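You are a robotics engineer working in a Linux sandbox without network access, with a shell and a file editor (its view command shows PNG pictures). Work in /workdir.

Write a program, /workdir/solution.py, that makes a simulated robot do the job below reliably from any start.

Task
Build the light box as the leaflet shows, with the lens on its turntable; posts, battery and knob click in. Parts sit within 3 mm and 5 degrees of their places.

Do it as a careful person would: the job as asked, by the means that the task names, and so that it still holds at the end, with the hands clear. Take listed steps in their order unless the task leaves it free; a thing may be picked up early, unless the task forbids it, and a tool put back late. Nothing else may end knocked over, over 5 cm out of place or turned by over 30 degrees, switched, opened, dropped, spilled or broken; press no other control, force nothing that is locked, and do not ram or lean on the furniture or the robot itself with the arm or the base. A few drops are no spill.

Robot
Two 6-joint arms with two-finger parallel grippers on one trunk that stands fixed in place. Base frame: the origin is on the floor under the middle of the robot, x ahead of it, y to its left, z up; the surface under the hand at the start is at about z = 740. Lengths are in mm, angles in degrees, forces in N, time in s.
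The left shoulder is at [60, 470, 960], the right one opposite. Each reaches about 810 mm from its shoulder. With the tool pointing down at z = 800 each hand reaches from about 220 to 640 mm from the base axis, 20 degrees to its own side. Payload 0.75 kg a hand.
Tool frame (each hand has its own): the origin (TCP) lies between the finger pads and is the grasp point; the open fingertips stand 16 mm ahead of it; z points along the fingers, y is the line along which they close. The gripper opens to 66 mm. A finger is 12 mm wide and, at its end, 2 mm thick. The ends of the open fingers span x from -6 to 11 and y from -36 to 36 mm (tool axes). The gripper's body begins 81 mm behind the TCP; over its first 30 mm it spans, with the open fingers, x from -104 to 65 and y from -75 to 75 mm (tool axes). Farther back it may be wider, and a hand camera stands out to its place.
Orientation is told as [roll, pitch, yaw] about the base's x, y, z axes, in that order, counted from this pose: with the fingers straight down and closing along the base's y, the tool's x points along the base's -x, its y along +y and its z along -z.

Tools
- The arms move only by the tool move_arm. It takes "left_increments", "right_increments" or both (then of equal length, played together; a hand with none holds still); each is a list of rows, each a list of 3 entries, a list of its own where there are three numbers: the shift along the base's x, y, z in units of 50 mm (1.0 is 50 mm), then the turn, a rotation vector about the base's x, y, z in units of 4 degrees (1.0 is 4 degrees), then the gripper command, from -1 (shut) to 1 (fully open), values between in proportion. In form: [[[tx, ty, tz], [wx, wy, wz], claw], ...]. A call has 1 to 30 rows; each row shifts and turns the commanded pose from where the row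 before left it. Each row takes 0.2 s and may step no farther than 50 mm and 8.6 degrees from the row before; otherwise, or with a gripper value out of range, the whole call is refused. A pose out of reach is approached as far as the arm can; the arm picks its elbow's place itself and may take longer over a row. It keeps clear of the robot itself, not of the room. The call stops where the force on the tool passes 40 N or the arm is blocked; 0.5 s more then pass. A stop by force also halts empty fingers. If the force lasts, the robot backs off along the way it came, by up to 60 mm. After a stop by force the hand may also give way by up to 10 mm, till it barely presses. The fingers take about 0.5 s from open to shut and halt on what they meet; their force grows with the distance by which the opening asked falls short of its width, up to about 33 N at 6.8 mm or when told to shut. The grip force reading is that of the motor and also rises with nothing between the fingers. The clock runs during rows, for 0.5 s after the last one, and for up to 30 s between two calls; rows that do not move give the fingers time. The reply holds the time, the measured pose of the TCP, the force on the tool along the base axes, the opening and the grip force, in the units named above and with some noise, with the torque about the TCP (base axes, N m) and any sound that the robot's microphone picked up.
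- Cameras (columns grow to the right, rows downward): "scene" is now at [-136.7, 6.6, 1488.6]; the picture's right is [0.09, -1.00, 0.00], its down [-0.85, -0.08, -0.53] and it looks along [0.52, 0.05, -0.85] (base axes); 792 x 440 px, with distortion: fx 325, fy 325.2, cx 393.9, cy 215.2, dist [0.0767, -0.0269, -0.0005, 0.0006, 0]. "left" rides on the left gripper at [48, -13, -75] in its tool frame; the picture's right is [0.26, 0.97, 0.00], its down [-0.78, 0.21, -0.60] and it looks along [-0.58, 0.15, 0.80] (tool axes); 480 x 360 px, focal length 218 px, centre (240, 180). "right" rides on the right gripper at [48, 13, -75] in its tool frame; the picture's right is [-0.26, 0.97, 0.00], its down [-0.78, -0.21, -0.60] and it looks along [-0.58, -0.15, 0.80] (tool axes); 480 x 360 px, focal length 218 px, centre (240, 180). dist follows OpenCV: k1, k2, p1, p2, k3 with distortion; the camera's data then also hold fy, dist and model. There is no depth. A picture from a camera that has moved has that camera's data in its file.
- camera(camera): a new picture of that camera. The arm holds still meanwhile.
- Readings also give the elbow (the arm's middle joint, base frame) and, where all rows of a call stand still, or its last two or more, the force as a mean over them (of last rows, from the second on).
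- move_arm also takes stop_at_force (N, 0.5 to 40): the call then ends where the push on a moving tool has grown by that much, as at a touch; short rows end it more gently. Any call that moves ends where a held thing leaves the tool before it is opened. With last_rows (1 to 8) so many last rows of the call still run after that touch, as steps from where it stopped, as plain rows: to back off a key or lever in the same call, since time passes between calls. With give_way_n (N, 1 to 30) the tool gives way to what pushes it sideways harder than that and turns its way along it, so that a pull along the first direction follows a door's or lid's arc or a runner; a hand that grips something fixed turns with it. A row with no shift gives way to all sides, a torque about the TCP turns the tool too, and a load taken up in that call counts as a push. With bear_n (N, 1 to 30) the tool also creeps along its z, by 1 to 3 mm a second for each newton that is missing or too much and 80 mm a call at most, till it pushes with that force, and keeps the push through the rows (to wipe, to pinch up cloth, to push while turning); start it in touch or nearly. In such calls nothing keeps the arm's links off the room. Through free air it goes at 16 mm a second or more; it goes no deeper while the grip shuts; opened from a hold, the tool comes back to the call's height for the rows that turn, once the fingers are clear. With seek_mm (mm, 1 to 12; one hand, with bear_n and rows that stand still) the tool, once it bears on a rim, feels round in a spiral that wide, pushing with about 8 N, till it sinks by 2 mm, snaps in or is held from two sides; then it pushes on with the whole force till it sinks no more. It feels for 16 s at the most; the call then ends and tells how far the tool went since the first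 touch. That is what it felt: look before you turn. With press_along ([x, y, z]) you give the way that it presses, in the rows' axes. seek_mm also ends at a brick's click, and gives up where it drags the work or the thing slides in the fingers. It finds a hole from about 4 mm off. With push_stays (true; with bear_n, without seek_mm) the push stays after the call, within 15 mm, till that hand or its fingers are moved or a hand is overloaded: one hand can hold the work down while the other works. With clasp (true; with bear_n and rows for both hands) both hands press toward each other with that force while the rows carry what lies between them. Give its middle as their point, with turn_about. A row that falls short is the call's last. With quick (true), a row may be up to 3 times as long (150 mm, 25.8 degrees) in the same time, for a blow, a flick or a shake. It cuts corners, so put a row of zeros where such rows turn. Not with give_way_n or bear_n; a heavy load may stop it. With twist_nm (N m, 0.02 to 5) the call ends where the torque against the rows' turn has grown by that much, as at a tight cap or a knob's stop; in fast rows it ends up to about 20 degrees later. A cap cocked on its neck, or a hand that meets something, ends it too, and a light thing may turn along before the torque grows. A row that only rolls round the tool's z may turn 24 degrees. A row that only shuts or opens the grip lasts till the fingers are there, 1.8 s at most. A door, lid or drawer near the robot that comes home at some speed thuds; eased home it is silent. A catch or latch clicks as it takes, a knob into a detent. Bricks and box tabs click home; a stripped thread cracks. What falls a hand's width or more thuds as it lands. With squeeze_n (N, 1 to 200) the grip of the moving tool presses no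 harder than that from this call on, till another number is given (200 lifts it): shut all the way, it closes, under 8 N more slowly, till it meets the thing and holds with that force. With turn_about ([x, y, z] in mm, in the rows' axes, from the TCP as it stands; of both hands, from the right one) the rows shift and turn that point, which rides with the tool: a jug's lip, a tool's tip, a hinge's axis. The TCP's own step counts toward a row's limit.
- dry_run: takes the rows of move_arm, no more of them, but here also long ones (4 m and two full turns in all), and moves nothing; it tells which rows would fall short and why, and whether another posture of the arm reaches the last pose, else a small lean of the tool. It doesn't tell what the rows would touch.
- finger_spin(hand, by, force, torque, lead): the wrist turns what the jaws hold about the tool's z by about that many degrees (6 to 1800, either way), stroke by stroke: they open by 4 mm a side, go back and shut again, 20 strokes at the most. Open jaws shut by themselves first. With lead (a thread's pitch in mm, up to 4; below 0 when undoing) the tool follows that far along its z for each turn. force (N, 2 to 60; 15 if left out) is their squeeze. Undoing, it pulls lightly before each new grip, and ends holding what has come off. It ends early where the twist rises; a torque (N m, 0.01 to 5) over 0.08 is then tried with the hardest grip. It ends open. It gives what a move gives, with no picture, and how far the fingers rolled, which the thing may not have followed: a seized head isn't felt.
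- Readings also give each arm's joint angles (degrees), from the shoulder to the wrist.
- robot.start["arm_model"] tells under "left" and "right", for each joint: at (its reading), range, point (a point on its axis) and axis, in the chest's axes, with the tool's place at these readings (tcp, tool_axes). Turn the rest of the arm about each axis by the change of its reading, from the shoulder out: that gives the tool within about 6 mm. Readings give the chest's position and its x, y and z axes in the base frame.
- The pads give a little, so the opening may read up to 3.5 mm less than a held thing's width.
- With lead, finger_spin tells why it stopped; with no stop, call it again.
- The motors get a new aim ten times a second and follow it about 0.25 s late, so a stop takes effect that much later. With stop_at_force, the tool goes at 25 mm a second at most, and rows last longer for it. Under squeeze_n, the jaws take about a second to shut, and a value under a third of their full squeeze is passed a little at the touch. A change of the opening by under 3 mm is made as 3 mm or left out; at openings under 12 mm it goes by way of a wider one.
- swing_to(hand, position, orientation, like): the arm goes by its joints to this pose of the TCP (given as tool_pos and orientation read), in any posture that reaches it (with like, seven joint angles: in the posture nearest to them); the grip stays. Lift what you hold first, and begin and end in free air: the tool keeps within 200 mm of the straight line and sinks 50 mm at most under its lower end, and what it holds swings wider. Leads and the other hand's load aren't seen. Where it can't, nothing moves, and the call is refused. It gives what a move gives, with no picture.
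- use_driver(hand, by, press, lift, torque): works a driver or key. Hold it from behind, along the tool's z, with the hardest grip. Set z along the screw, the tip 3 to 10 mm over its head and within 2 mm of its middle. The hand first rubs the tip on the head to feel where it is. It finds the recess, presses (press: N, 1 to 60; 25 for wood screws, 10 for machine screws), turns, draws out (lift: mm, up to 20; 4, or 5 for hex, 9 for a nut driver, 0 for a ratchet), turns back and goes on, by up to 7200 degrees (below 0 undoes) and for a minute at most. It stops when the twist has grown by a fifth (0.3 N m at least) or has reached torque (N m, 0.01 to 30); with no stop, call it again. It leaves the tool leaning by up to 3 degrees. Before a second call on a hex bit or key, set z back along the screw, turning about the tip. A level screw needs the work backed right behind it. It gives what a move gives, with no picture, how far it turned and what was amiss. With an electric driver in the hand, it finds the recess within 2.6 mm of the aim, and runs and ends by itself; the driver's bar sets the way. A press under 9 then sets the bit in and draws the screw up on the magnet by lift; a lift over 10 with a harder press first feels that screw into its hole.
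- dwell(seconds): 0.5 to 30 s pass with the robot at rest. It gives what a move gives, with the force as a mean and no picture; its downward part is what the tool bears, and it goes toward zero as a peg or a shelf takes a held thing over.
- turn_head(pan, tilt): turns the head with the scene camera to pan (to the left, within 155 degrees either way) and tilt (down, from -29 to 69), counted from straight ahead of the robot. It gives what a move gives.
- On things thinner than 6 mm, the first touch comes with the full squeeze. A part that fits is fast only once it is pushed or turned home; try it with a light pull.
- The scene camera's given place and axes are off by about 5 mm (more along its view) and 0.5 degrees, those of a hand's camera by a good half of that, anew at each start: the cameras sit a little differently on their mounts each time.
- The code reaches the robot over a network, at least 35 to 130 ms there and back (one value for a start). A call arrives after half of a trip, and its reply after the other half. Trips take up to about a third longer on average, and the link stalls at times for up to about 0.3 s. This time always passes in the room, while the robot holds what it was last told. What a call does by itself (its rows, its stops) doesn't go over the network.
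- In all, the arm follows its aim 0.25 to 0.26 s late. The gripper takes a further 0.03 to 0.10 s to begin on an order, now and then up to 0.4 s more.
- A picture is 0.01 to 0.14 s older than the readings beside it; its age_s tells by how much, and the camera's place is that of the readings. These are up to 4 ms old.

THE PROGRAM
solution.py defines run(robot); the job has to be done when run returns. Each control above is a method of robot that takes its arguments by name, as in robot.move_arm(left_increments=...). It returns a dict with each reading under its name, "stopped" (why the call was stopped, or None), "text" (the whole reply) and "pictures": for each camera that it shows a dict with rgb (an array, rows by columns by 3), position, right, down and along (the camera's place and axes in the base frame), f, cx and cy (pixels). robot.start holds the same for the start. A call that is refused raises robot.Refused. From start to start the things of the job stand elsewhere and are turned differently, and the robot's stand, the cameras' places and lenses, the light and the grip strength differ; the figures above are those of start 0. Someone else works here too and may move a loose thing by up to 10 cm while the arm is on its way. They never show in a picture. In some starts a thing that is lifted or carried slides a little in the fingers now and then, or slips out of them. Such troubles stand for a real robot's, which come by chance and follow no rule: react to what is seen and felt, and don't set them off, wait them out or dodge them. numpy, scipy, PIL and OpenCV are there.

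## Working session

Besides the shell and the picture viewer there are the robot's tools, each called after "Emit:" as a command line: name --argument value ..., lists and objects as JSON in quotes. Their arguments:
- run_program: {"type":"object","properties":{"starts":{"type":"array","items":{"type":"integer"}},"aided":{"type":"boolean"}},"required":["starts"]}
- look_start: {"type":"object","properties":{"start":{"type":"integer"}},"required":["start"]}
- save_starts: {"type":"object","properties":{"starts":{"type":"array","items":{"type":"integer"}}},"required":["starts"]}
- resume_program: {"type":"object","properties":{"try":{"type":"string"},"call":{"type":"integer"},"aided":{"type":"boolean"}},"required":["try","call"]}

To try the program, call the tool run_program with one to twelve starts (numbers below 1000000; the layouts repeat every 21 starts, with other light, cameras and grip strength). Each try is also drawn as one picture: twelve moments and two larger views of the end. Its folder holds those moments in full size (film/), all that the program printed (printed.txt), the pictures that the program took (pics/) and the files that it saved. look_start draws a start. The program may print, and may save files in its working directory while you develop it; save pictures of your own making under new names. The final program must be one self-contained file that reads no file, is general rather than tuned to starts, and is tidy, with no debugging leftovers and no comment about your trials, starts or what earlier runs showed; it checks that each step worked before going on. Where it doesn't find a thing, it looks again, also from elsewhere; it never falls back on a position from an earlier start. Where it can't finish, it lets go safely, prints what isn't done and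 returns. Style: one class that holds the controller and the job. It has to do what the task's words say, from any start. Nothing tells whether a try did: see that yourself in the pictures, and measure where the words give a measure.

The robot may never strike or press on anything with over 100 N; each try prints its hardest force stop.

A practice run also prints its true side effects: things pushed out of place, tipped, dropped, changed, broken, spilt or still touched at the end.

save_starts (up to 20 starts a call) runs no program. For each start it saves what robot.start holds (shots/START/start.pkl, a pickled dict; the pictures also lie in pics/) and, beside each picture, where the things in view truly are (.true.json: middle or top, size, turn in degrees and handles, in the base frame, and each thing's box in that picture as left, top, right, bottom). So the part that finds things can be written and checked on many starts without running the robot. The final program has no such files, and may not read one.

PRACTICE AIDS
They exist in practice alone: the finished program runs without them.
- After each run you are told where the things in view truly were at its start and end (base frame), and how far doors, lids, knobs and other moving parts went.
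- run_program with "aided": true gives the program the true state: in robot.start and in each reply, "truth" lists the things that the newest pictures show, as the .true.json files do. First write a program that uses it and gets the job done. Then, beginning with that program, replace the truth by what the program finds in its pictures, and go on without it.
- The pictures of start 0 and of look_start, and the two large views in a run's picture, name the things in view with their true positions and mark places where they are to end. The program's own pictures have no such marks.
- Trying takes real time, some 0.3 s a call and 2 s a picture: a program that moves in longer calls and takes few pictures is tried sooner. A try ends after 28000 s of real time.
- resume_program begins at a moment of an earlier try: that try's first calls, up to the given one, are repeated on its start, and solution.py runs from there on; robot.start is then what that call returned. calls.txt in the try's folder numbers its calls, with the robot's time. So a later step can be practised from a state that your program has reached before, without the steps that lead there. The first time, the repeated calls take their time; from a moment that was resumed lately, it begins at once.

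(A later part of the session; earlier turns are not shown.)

Emit:
run_program --starts '[63,65,66,69,70,72,73,75,77,79,80,82]' --aided true

```text
start 63: the program ran to its end; ended at 1505 s after 943 calls; force stops 1, the hardest at 40 N; side effects: lb side1 is still touched; picture: runs/017_start63/film.png
truly, at the start (base frame, mm): backdrop panel middle [500.0, 185.0, 819.0], turned 0.0 degrees; diffuser panel middle [500.0, 245.0, 819.0], turned 0.0 degrees; diffuser panel middle [500.0, 305.0, 819.0], turned 0.0 degrees; turntable middle [316.0, -245.0, 760.0], turned -123.0 degrees; red ringed lens middle [316.0, -373.0, 771.0], turned -4.0 degrees; top rail middle [500.0, -220.0, 759.0], turned -90.0 degrees; light bar middle [500.0, -325.0, 754.0], turned 0.0 degrees; top rail middle [500.0, -270.0, 759.0], turned -90.0 degrees; light bar middle [500.0, -380.0, 754.0], turned 0.0 degrees; grooved post middle [335.0, 150.0, 833.0], turned -90.0 degrees; grooved post middle [335.0, 210.0, 833.0], turned -90.0 degrees; grooved post middle [335.0, 270.0, 833.0], turned -90.0 degrees; grooved post middle [335.0, 330.0, 833.0], turned -90.0 degrees; lamp battery middle [602.0, 124.0, 761.0], turned 178.0 degrees; dimmer knob middle [592.0, -127.0, 757.0], turned 3.0 degrees; light box deck middle [440.0, -37.0, 764.0], turned -90.0 degrees
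truly, at the end (base frame, mm): backdrop panel middle [536.0, -14.0, 838.0], turned -90.0 degrees; diffuser panel middle [500.0, 245.0, 819.0], turned 0.0 degrees; diffuser panel middle [442.0, -108.0, 999.0], turned -180.0 degrees; turntable middle [441.0, -15.0, 782.0], turned -123.0 degrees; red ringed lens middle [442.0, -16.0, 817.0], turned 71.0 degrees; top rail middle [500.0, -220.0, 759.0], turned -90.0 degrees; light bar middle [500.0, -325.0, 754.0], turned 0.0 degrees; top rail middle [500.0, -270.0, 759.0], turned -90.0 degrees; light bar middle [500.0, -380.0, 754.0], turned 0.0 degrees; grooved post middle [536.0, -110.0, 838.0], turned 179.0 degrees; grooved post middle [535.0, 80.0, 838.0], turned -180.0 degrees; grooved post middle [346.0, -110.0, 838.0], turned 90.0 degrees; grooved post middle [345.0, 80.0, 838.0], turned 178.0 degrees; lamp battery middle [478.0, -148.0, 788.0], turned -90.0 degrees; dimmer knob middle [429.0, -149.0, 779.0], turned 18.0 degrees; light box deck middle [441.0, -38.0, 764.0], turned -90.0 degrees

start 65: the program ran to its end; ended at 1484 s after 879 calls; force stops 1, the hardest at 40 N; side effects: lb back is still touched; picture: runs/017_start65/film.png
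truly, at the start (base frame, mm): backdrop panel middle [550.0, 135.0, 819.0], turned 0.0 degrees; diffuser panel middle [550.0, 195.0, 819.0], turned 0.0 degrees; diffuser panel middle [550.0, 255.0, 819.0], turned 0.0 degrees; turntable middle [320.0, -270.0, 757.0], turned -148.0 degrees; red ringed lens middle [365.0, -383.0, 771.0], turned -2.0 degrees; top rail middle [550.0, -270.0, 759.0], turned -90.0 degrees; light bar middle [564.0, -389.0, 754.0], turned 179.0 degrees; top rail middle [550.0, -320.0, 759.0], turned -90.0 degrees; light bar middle [550.0, -430.0, 754.0], turned 0.0 degrees; grooved post middle [385.0, 100.0, 833.0], turned -90.0 degrees; grooved post middle [385.0, 160.0, 833.0], turned -90.0 degrees; grooved post middle [385.0, 220.0, 833.0], turned -90.0 degrees; grooved post middle [385.0, 280.0, 833.0], turned -90.0 degrees; lamp battery middle [644.0, -48.0, 761.0], turned -18.0 degrees; dimmer knob middle [645.0, 48.0, 757.0], turned -162.0 degrees; light box deck middle [490.0, -88.0, 764.0], turned -90.0 degrees
truly, at the end (base frame, mm): backdrop panel middle [565.0, -70.0, 979.0], turned -88.0 degrees; diffuser panel middle [550.0, 195.0, 819.0], turned 0.0 degrees; diffuser panel middle [550.0, 255.0, 819.0], turned 0.0 degrees; turntable middle [467.0, -75.0, 782.0], turned -40.0 degrees; red ringed lens middle [466.0, -76.0, 817.0], turned 34.0 degrees; top rail middle [550.0, -270.0, 759.0], turned -90.0 degrees; light bar middle [564.0, -389.0, 754.0], turned 179.0 degrees; top rail middle [550.0, -320.0, 759.0], turned -90.0 degrees; light bar middle [550.0, -430.0, 754.0], turned 0.0 degrees; grooved post middle [566.0, -166.0, 838.0], turned -178.0 degrees; grooved post middle [376.0, -174.0, 838.0], turned -88.0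 degrees; grooved post middle [368.0, 16.0, 838.0], turned -177.0 degrees; grooved post middle [558.0, 24.0, 838.0], turned 3.0 degrees; lamp battery middle [510.0, -206.0, 788.0], turned -87.0 degrees; dimmer knob middle [673.0, 117.0, 757.0], turned -169.0 degrees; light box work board middle [510.0, -65.0, 759.0], turned -90.0 degrees

start 66: the program ran to its end; ended at 158 s after 75 calls; force stops 0; side effects: none; picture: runs/017_start66/film.png
truly, at the start (base frame, mm): backdrop panel middle [550.0, 85.0, 819.0], turned 0.0 degrees; diffuser panel middle [550.0, 145.0, 819.0], turned 0.0 degrees; diffuser panel middle [550.0, 205.0, 819.0], turned 0.0 degrees; turntable middle [314.0, -106.0, 756.0], turned -110.0 degrees; red ringed lens middle [368.0, -445.0, 771.0], turned 69.0 degrees; top rail middle [550.0, -320.0, 759.0], turned -90.0 degrees; light bar middle [590.0, -408.0, 754.0], turned -179.0 degrees; top rail middle [550.0, -370.0, 759.0], turned -90.0 degrees; light bar middle [550.0, -480.0, 754.0], turned 0.0 degrees; grooved post middle [385.0, 50.0, 833.0], turned -90.0 degrees; grooved post middle [385.0, 110.0, 833.0], turned -90.0 degrees; grooved post middle [385.0, 170.0, 833.0], turned -90.0 degrees; grooved post middle [385.0, 230.0, 833.0], turned -90.0 degrees; lamp battery middle [663.0, -154.0, 761.0], turned -6.0 degrees; dimmer knob middle [670.0, -227.0, 757.0], turned -121.0 degrees; light box deck middle [490.0, -137.0, 764.0], turned -90.0 degrees
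truly, at the end (base frame, mm): backdrop panel middle [550.0, 85.0, 819.0], turned 0.0 degrees; diffuser panel middle [550.0, 145.0, 819.0], turned 0.0 degrees; diffuser panel middle [550.0, 205.0, 819.0], turned 0.0 degrees; turntable middle [314.0, -106.0, 756.0], turned -110.0 degrees; red ringed lens middle [424.0, -446.0, 771.0], turned 64.0 degrees; top rail middle [550.0, -320.0, 759.0], turned -90.0 degrees; light bar middle [590.0, -408.0, 754.0], turned -179.0 degrees; top rail middle [550.0, -370.0, 759.0], turned -90.0 degrees; light bar middle [550.0, -480.0, 754.0], turned 0.0 degrees; grooved post middle [385.0, 50.0, 833.0], turned -90.0 degrees; grooved post middle [385.0, 110.0, 833.0], turned -90.0 degrees; grooved post middle [385.0, 170.0, 833.0], turned -90.0 degrees; grooved post middle [385.0, 230.0, 833.0], turned -90.0 degrees; lamp battery middle [663.0, -154.0, 761.0], turned -5.0 degrees; dimmer knob middle [670.0, -227.0, 757.0], turned -121.0 degrees; red plug middle [599.0, 400.0, 746.0], turned -90.0 degrees

start 69: the program ran to its end; ended at 1475 s after 944 calls; force stops 0; side effects: lb side0 is still touched; picture: runs/017_start69/film.png
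truly, at the start (base frame, mm): backdrop panel middle [550.0, 85.0, 819.0], turned 0.0 degrees; diffuser panel middle [550.0, 145.0, 819.0], turned 0.0 degrees; diffuser panel middle [550.0, 205.0, 819.0], turned 0.0 degrees; turntable middle [324.0, -345.0, 758.0], turned -148.0 degrees; red ringed lens middle [358.0, -426.0, 771.0], turned 2.0 degrees; top rail middle [550.0, -320.0, 759.0], turned -90.0 degrees; light bar middle [599.0, -434.0, 754.0], turned -3.0 degrees; top rail middle [550.0, -370.0, 759.0], turned -90.0 degrees; light bar middle [550.0, -480.0, 754.0], turned 0.0 degrees; grooved post middle [385.0, 50.0, 833.0], turned -90.0 degrees; grooved post middle [385.0, 110.0, 833.0], turned -90.0 degrees; grooved post middle [385.0, 170.0, 833.0], turned -90.0 degrees; grooved post middle [385.0, 230.0, 833.0], turned -90.0 degrees; lamp battery middle [554.0, 35.0, 761.0], turned 82.0 degrees; dimmer knob middle [674.0, -80.0, 757.0], turned 26.0 degrees; light box deck middle [490.0, -137.0, 764.0], turned -90.0 degrees
truly, at the end (base frame, mm): backdrop panel middle [558.0, -119.0, 838.0], turned -88.0 degrees; diffuser panel middle [468.0, -219.0, 1000.0], turned -178.0 degrees; diffuser panel middle [550.0, 205.0, 819.0], turned 0.0 degrees; turntable middle [463.0, -123.0, 782.0], turned 137.0 degrees; red ringed lens middle [463.0, -124.0, 817.0], turned 33.0 degrees; top rail middle [550.0, -320.0, 759.0], turned -90.0 degrees; light bar middle [599.0, -434.0, 754.0], turned -3.0 degrees; top rail middle [550.0, -370.0, 759.0], turned -90.0 degrees; light bar middle [550.0, -480.0, 754.0], turned 0.0 degrees; grooved post middle [562.0, -215.0, 838.0], turned -179.0 degrees; grooved post middle [556.0, -25.0, 838.0], turned -178.0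 degrees; grooved post middle [372.0, -221.0, 838.0], turned -89.0 degrees; grooved post middle [366.0, -31.0, 838.0], turned -176.0 degrees; lamp battery middle [554.0, 35.0, 761.0], turned 81.0 degrees; dimmer knob middle [674.0, -80.0, 757.0], turned 26.0 degrees; light box deck middle [464.0, -145.0, 764.0], turned -88.0 degrees

start 70: the program ran to its end; ended at 892 s after 495 calls; force stops 1, the hardest at 40 N; side effects: none; picture: runs/017_start70/film.png
truly, at the start (base frame, mm): backdrop panel middle [600.0, 185.0, 819.0], turned 0.0 degrees; diffuser panel middle [600.0, 245.0, 819.0], turned 0.0 degrees; diffuser panel middle [600.0, 305.0, 819.0], turned 0.0 degrees; turntable middle [403.0, -263.0, 760.0], turned 62.0 degrees; red ringed lens middle [410.0, -361.0, 771.0], turned 75.0 degrees; top rail middle [600.0, -220.0, 759.0], turned -90.0 degrees; light bar middle [600.0, -325.0, 754.0], turned 0.0 degrees; top rail middle [616.0, -270.0, 759.0], turned 99.0 degrees; light bar middle [600.0, -380.0, 754.0], turned 0.0 degrees; grooved post middle [435.0, 150.0, 833.0], turned -90.0 degrees; grooved post middle [435.0, 210.0, 833.0], turned -90.0 degrees; grooved post middle [435.0, 270.0, 833.0], turned -90.0 degrees; grooved post middle [435.0, 330.0, 833.0], turned -90.0 degrees; lamp battery middle [694.0, -160.0, 761.0], turned 137.0 degrees; dimmer knob middle [704.0, 151.0, 757.0], turned -156.0 degrees; light box deck middle [540.0, -38.0, 764.0], turned -90.0 degrees
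truly, at the end (base frame, mm): backdrop panel middle [600.0, 185.0, 819.0], turned 0.0 degrees; diffuser panel middle [600.0, 245.0, 819.0], turned 0.0 degrees; diffuser panel middle [600.0, 305.0, 819.0], turned 0.0 degrees; turntable middle [500.0, -36.0, 782.0], turned 0.0 degrees; red ringed lens middle [498.0, -36.0, 817.0], turned 65.0 degrees; top rail middle [600.0, -220.0, 759.0], turned -90.0 degrees; light bar middle [600.0, -325.0, 754.0], turned 0.0 degrees; top rail middle [616.0, -270.0, 759.0], turned 99.0 degrees; light bar middle [600.0, -380.0, 754.0], turned 0.0 degrees; grooved post middle [435.0, 150.0, 833.0], turned -2.0 degrees; grooved post middle [435.0, 210.0, 833.0], turned -90.0 degrees; grooved post middle [435.0, 270.0, 833.0], turned -90.0 degrees; grooved post middle [436.0, 331.0, 833.0], turned -89.0 degrees; lamp battery middle [551.0, -164.0, 788.0], turned -83.0 degrees

start 72: the program ran to its end; ended at 1455 s after 664 calls; force stops 0; side effects: lb post3 is still touched; picture: runs/017_start72/film.png
truly, at the start (base frame, mm): backdrop panel middle [550.0, 135.0, 819.0], turned 0.0 degrees; diffuser panel middle [550.0, 195.0, 819.0], turned 0.0 degrees; diffuser panel middle [550.0, 255.0, 819.0], turned 0.0 degrees; turntable middle [313.0, -208.0, 756.0], turned -89.0 degrees; red ringed lens middle [385.0, -350.0, 771.0], turned 0.0 degrees; top rail middle [550.0, -270.0, 759.0], turned -90.0 degrees; light bar middle [550.0, -375.0, 754.0], turned 0.0 degrees; top rail middle [550.0, -320.0, 759.0], turned -90.0 degrees; light bar middle [486.0, -480.0, 754.0], turned -33.0 degrees; grooved post middle [385.0, 100.0, 833.0], turned -90.0 degrees; grooved post middle [385.0, 160.0,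 833.0], turned -90.0 degrees; grooved post middle [385.0, 220.0, 833.0], turned -90.0 degrees; grooved post middle [385.0, 280.0, 833.0], turned -90.0 degrees; lamp battery middle [567.0, 90.0, 761.0], turned 178.0 degrees; dimmer knob middle [669.0, 191.0, 757.0], turned 117.0 degrees; light box deck middle [490.0, -88.0, 764.0], turned -90.0 degrees
truly, at the end (base frame, mm): backdrop panel middle [550.0, 133.0, 819.0], turned 0.0 degrees; diffuser panel middle [550.0, 193.0, 819.0], turned 0.0 degrees; diffuser panel middle [550.0, 255.0, 819.0], turned 0.0 degrees; turntable middle [467.0, -76.0, 782.0], turned 122.0 degrees; red ringed lens middle [466.0, -77.0, 817.0], turned 35.0 degrees; top rail middle [550.0, -270.0, 759.0], turned -90.0 degrees; light bar middle [550.0, -375.0, 754.0], turned 0.0 degrees; top rail middle [550.0, -320.0, 759.0], turned -90.0 degrees; light bar middle [486.0, -480.0, 754.0], turned -33.0 degrees; grooved post middle [416.0, 18.0, 780.0], turned 40.0 degrees; grooved post middle [385.0, 160.0, 833.0], turned -90.0 degrees; grooved post middle [385.0, 220.0, 833.0], turned -90.0 degrees; grooved post middle [546.0, 66.0, 875.0], turned 16.0 degrees; lamp battery middle [578.0, 83.0, 761.0], turned -149.0 degrees; dimmer knob middle [460.0, -211.0, 779.0], turned -170.0 degrees; light box work board middle [510.0, -65.0, 759.0], turned -90.0 degrees

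start 73: the program ran to its end; ended at 1012 s after 514 calls; force stops 0; side effects: none; picture: runs/017_start73/film.png
truly, at the start (base frame, mm): backdrop panel middle [600.0, 135.0, 819.0], turned 0.0 degrees; diffuser panel middle [600.0, 195.0, 819.0], turned 0.0 degrees; diffuser panel middle [600.0, 255.0, 819.0], turned 0.0 degrees; turntable middle [401.0, -441.0, 760.0], turned 155.0 degrees; red ringed lens middle [447.0, -341.0, 771.0], turned 150.0 degrees; top rail middle [600.0, -270.0, 759.0], turned -90.0 degrees; light bar middle [600.0, -375.0, 754.0], turned 0.0 degrees; top rail middle [600.0, -320.0, 759.0], turned -90.0 degrees; light bar middle [600.0, -430.0, 754.0], turned 0.0 degrees; grooved post middle [435.0, 100.0, 833.0], turned -90.0 degrees; grooved post middle [435.0, 160.0, 833.0], turned -90.0 degrees; grooved post middle [435.0, 220.0, 833.0], turned -90.0 degrees; grooved post middle [435.0, 280.0, 833.0], turned -90.0 degrees; lamp battery middle [709.0, -167.0, 761.0], turned -156.0 degrees; light box deck middle [540.0, -87.0, 764.0], turned -90.0 degrees; light box work board middle [560.0, -65.0, 759.0], turned -90.0 degrees
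truly, at the end (base frame, mm): backdrop panel middle [600.0, 135.0, 819.0], turned 0.0 degrees; diffuser panel middle [600.0, 195.0, 819.0], turned 0.0 degrees; diffuser panel middle [600.0, 255.0, 819.0], turned 0.0 degrees; turntable middle [504.0, -82.0, 782.0], turned -115.0 degrees; red ringed lens middle [504.0, -83.0, 817.0], turned 175.0 degrees; top rail middle [600.0, -270.0, 759.0], turned -90.0 degrees; light bar middle [600.0, -375.0, 754.0], turned 0.0 degrees; top rail middle [600.0, -320.0, 759.0], turned -90.0 degrees; light bar middle [600.0, -430.0, 754.0], turned 0.0 degrees; grooved post middle [610.0, -165.0, 838.0], turned -173.0 degrees; grooved post middle [421.0, -189.0, 838.0], turned -84.0 degrees; grooved post middle [586.0, 24.0, 838.0], turned 7.0 degrees; grooved post middle [513.0, 385.0, 750.0], turned 157.0 degrees; lamp battery middle [557.0, -210.0, 788.0], turned -82.0 degrees

start 75: the program ran to its end; ended at 1499 s after 1004 calls; force stops 0; side effects: lb side1 is still touched; picture: runs/017_start75/film.png
truly, at the start (base frame, mm): backdrop panel middle [500.0, 85.0, 819.0], turned 0.0 degrees; diffuser panel middle [500.0, 145.0, 819.0], turned 0.0 degrees; diffuser panel middle [500.0, 205.0, 819.0], turned 0.0 degrees; turntable middle [289.0, -334.0, 760.0], turned -42.0 degrees; red ringed lens middle [332.0, -493.0, 771.0], turned -64.0 degrees; top rail middle [500.0, -320.0, 759.0], turned -90.0 degrees; light bar middle [500.0, -425.0, 754.0], turned 0.0 degrees; top rail middle [505.0, -536.0, 751.0], turned 96.0 degrees; light bar middle [500.0, -480.0, 754.0], turned 0.0 degrees; grooved post middle [335.0, 50.0, 833.0], turned -90.0 degrees; grooved post middle [335.0, 110.0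, 833.0], turned -90.0 degrees; grooved post middle [335.0, 170.0, 833.0], turned -90.0 degrees; grooved post middle [335.0, 230.0, 833.0], turned -90.0 degrees; lamp battery middle [620.0, -145.0, 761.0], turned -108.0 degrees; dimmer knob middle [630.0, -249.0, 757.0], turned -101.0 degrees; light box deck middle [440.0, -138.0, 764.0], turned -90.0 degrees
truly, at the end (base frame, mm): backdrop panel middle [536.0, -114.0, 838.0], turned -90.0 degrees; diffuser panel middle [440.0, -209.0, 838.0], turned -180.0 degrees; diffuser panel middle [442.0, -20.0, 990.0], turned 0.0 degrees; turntable middle [441.0, -114.0, 782.0], turned -27.0 degrees; red ringed lens middle [441.0, -115.0, 817.0], turned -20.0 degrees; top rail middle [500.0, -320.0, 759.0], turned -90.0 degrees; light bar middle [500.0, -425.0, 754.0], turned 0.0 degrees; top rail middle [505.0, -536.0, 751.0], turned 96.0 degrees; light bar middle [500.0, -480.0, 754.0], turned 0.0 degrees; grooved post middle [536.0, -210.0, 838.0], turned 180.0 degrees; grooved post middle [535.0, -20.0, 838.0], turned -180.0 degrees; grooved post middle [346.0, -210.0, 838.0], turned -90.0 degrees; grooved post middle [345.0, -20.0, 838.0], turned 179.0 degrees; lamp battery middle [478.0, -248.0, 788.0], turned -90.0 degrees; light box deck middle [440.0, -137.0, 764.0], turned -90.0 degrees; light box work board middle [460.0, -115.0, 759.0], turned -90.0 degrees

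start 77: the program ran to its end; ended at 398 s after 148 calls; force stops 0; side effects: none; picture: runs/017_start77/film.png
truly, at the start (base frame, mm): backdrop panel middle [600.0, 185.0, 819.0], turned 0.0 degrees; diffuser panel middle [600.0, 245.0, 819.0], turned 0.0 degrees; diffuser panel middle [600.0, 305.0, 819.0], turned 0.0 degrees; turntable middle [364.0, -23.0, 756.0], turned 64.0 degrees; red ringed lens middle [435.0, -315.0, 771.0], turned -90.0 degrees; top rail middle [600.0, -220.0, 759.0], turned -90.0 degrees; light bar middle [600.0, -325.0, 754.0], turned 0.0 degrees; top rail middle [627.0, -278.0, 759.0], turned -84.0 degrees; light bar middle [600.0, -380.0, 754.0], turned 0.0 degrees; grooved post middle [435.0, 150.0, 833.0], turned -90.0 degrees; grooved post middle [435.0, 210.0, 833.0], turned -90.0 degrees; grooved post middle [435.0, 270.0, 833.0], turned -90.0 degrees; grooved post middle [435.0, 330.0, 833.0], turned -90.0 degrees; lamp battery middle [690.0, 90.0, 761.0], turned 173.0 degrees; dimmer knob middle [623.0, 122.0, 757.0], turned -112.0 degrees; light box deck middle [540.0, -38.0, 764.0], turned -90.0 degrees
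truly, at the end (base frame, mm): backdrop panel middle [600.0, 185.0, 819.0], turned 0.0 degrees; diffuser panel middle [600.0, 245.0, 819.0], turned 0.0 degrees; diffuser panel middle [600.0, 305.0, 819.0], turned 0.0 degrees; turntable middle [364.0, -23.0, 756.0], turned 64.0 degrees; red ringed lens middle [435.0, -315.0, 771.0], turned -90.0 degrees; top rail middle [600.0, -220.0, 759.0], turned -90.0 degrees; light bar middle [600.0, -325.0, 754.0], turned 0.0 degrees; top rail middle [627.0, -278.0, 759.0], turned -84.0 degrees; light bar middle [600.0, -380.0, 754.0], turned 0.0 degrees; grooved post middle [435.0, 150.0, 833.0], turned -90.0 degrees; grooved post middle [435.0, 210.0, 833.0], turned -90.0 degrees; grooved post middle [435.0, 270.0, 833.0], turned -90.0 degrees; grooved post middle [435.0, 330.0, 833.0], turned -90.0 degrees; lamp battery middle [690.0, 90.0, 761.0], turned 173.0 degrees; dimmer knob middle [623.0, 122.0, 757.0], turned -112.0 degrees

start 79: the program ran to its end; ended at 1339 s after 761 calls; force stops 0; side effects: lb back is still touched; picture: runs/017_start79/film.png
truly, at the start (base frame, mm): backdrop panel middle [600.0, 185.0, 819.0], turned 0.0 degrees; diffuser panel middle [600.0, 245.0, 819.0], turned 0.0 degrees; diffuser panel middle [600.0, 305.0, 819.0], turned 0.0 degrees; turntable middle [362.0, -71.0, 756.0], turned -167.0 degrees; red ringed lens middle [417.0, -325.0, 771.0], turned 118.0 degrees; top rail middle [600.0, -220.0, 759.0], turned -90.0 degrees; light bar middle [600.0, -325.0, 754.0], turned 0.0 degrees; top rail middle [600.0, -270.0, 759.0], turned -90.0 degrees; light bar middle [642.0, -402.0, 754.0], turned -23.0 degrees; grooved post middle [435.0, 150.0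, 833.0], turned -90.0 degrees; grooved post middle [435.0, 210.0, 833.0], turned -90.0 degrees; grooved post middle [435.0, 270.0, 833.0], turned -90.0 degrees; grooved post middle [435.0, 330.0, 833.0], turned -90.0 degrees; lamp battery middle [697.0, -132.0, 761.0], turned 90.0 degrees; dimmer knob middle [687.0, 92.0, 757.0], turned -148.0 degrees; light box deck middle [540.0, -38.0, 764.0], turned -90.0 degrees
truly, at the end (base frame, mm): backdrop panel middle [220.0, 378.0, 988.0], turned -175.0 degrees; diffuser panel middle [600.0, 244.0, 819.0], turned 0.0 degrees; diffuser panel middle [600.0, 304.0, 819.0], turned 0.0 degrees; turntable middle [509.0, -32.0, 782.0], turned -146.0 degrees; red ringed lens middle [508.0, -31.0, 817.0], turned 166.0 degrees; top rail middle [600.0, -221.0, 759.0], turned -90.0 degrees; light bar middle [600.0, -326.0, 754.0], turned 0.0 degrees; top rail middle [600.0, -271.0, 759.0], turned -90.0 degrees; light bar middle [642.0, -403.0, 754.0], turned -23.0 degrees; grooved post middle [606.0, -126.0, 838.0], turned -180.0 degrees; grooved post middle [412.0, 60.0, 838.0], turned -178.0 degrees; grooved post middle [416.0, -130.0, 838.0], turned -88.0 degrees; grooved post middle [602.0, 64.0, 838.0], turned 1.0 degrees; lamp battery middle [549.0, -165.0, 788.0], turned -89.0 degrees; dimmer knob middle [500.0, -167.0, 779.0], turned -76.0 degrees

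start 80: the program ran to its end; ended at 1450 s after 881 calls; force stops 0; side effects: lb side0 is still touched; picture: runs/017_start80/film.png
truly, at the start (base frame, mm): backdrop panel middle [500.0, 35.0, 819.0], turned 0.0 degrees; diffuser panel middle [500.0, 95.0, 819.0], turned 0.0 degrees; diffuser panel middle [500.0, 155.0, 819.0], turned 0.0 degrees; turntable middle [335.0, -380.0, 760.0], turned -90.0 degrees; red ringed lens middle [335.0, -465.0, 771.0], turned -90.0 degrees; top rail middle [500.0, -370.0, 759.0], turned -90.0 degrees; light bar middle [500.0, -475.0, 754.0], turned 0.0 degrees; top rail middle [500.0, -420.0, 759.0], turned -90.0 degrees; light bar middle [363.0, -559.0, 754.0], turned 172.0 degrees; grooved post middle [335.0, 0.0, 833.0], turned -90.0 degrees; grooved post middle [335.0, 60.0, 833.0], turned -90.0 degrees; grooved post middle [335.0, 120.0, 833.0], turned -90.0 degrees; grooved post middle [335.0, 180.0, 833.0], turned -90.0 degrees; lamp battery middle [594.0, -276.0, 761.0], turned 13.0 degrees; dimmer knob middle [544.0, -12.0, 757.0], turned -97.0 degrees; light box deck middle [440.0, -188.0, 764.0], turned -90.0 degrees
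truly, at the end (base frame, mm): backdrop panel middle [535.0, -165.0, 838.0], turned 91.0 degrees; diffuser panel middle [440.0, -73.0, 981.0], turned 0.0 degrees; diffuser panel middle [441.0, -262.0, 838.0], turned -180.0 degrees; turntable middle [441.0, -166.0, 782.0], turned -60.0 degrees; red ringed lens middle [439.0, -166.0, 817.0], turned -45.0 degrees; top rail middle [500.0, -370.0, 759.0], turned -90.0 degrees; light bar middle [500.0, -475.0, 754.0], turned 0.0 degrees; top rail middle [500.0, -420.0, 759.0], turned -90.0 degrees; light bar middle [363.0, -559.0, 754.0], turned 172.0 degrees; grooved post middle [536.0, -260.0, 838.0], turned 179.0 degrees; grooved post middle [534.0, -70.0, 838.0], turned -180.0 degrees; grooved post middle [346.0, -262.0, 838.0], turned 91.0 degrees; grooved post middle [344.0, -72.0, 838.0], turned -180.0 degrees; lamp battery middle [478.0, -299.0, 788.0], turned -89.0 degrees; light box deck middle [440.0, -189.0, 764.0], turned -90.0 degrees; light box work board middle [460.0, -165.0, 759.0], turned -90.0 degrees

start 82: the program ran to its end; ended at 1460 s after 819 calls; force stops 0; side effects: lb back is still touched; picture: runs/017_start82/film.png
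truly, at the start (base frame, mm): backdrop panel middle [600.0, 135.0, 819.0], turned 0.0 degrees; diffuser panel middle [600.0, 195.0, 819.0], turned 0.0 degrees; diffuser panel middle [600.0, 255.0, 819.0], turned 0.0 degrees; turntable middle [368.0, -324.0, 757.0], turned 86.0 degrees; red ringed lens middle [449.0, -460.0, 771.0], turned -1.0 degrees; top rail middle [600.0, -270.0, 759.0], turned -90.0 degrees; light bar middle [600.0, -375.0, 754.0], turned 0.0 degrees; top rail middle [600.0, -320.0, 759.0], turned -90.0 degrees; light bar middle [600.0, -430.0, 754.0], turned 0.0 degrees; grooved post middle [435.0, 100.0, 833.0], turned -90.0 degrees; grooved post middle [435.0, 160.0, 833.0], turned -90.0 degrees; grooved post middle [435.0, 220.0, 833.0], turned -90.0 degrees; grooved post middle [435.0, 280.0, 833.0], turned -90.0 degrees; lamp battery middle [703.0, -212.0, 761.0], turned 156.0 degrees; light box deck middle [540.0, -88.0, 764.0], turned -90.0 degrees; light box work board middle [560.0, -65.0, 759.0], turned -90.0 degrees
truly, at the end (base frame, mm): backdrop panel middle [597.0, 130.0, 989.0], turned 0.0 degrees; diffuser panel middle [600.0, 195.0, 819.0], turned 0.0 degrees; diffuser panel middle [600.0, 255.0, 819.0], turned 0.0 degrees; turntable middle [491.0, -85.0, 782.0], turned -123.0 degrees; red ringed lens middle [491.0, -86.0, 817.0], turned 36.0 degrees; top rail middle [600.0, -270.0, 759.0], turned -90.0 degrees; light bar middle [600.0, -375.0, 754.0], turned 0.0 degrees; top rail middle [600.0, -320.0, 759.0], turned -90.0 degrees; light bar middle [600.0, -430.0, 754.0], turned 0.0 degrees; grooved post middle [599.0, -165.0, 838.0], turned -171.0 degrees; grooved post middle [411.0, -193.0, 838.0], turned -82.0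 degrees; grooved post middle [384.0, -5.0, 838.0], turned -172.0 degrees; grooved post middle [572.0, 23.0, 838.0], turned 9.0 degrees; lamp battery middle [548.0, -211.0, 788.0], turned -82.0 degrees; light box work board middle [560.0, -65.0, 759.0], turned -90.0 degrees; light box deck middle [495.0, -107.0, 764.0], turned -82.0 degrees
```

```bash
cd /workdir; wc -l src/*.py; ls runs | tail -20
```

```text
   329 src/1_geometry.py
   182 src/2_kit.py
   131 src/3_pictures.py
   313 src/4_belief.py
   379 src/5_planning.py
   145 src/6_moving.py
   610 src/7_job.py
  2089 total
014_start3
014_start5
014_start7
014_start8
014_start9
016_start10
016_start19
016_start4
017_start63
017_start65
017_start66
017_start69
017_start70
017_start72
017_start73
017_start75
017_start77
017_start79
017_start80
017_start82
```

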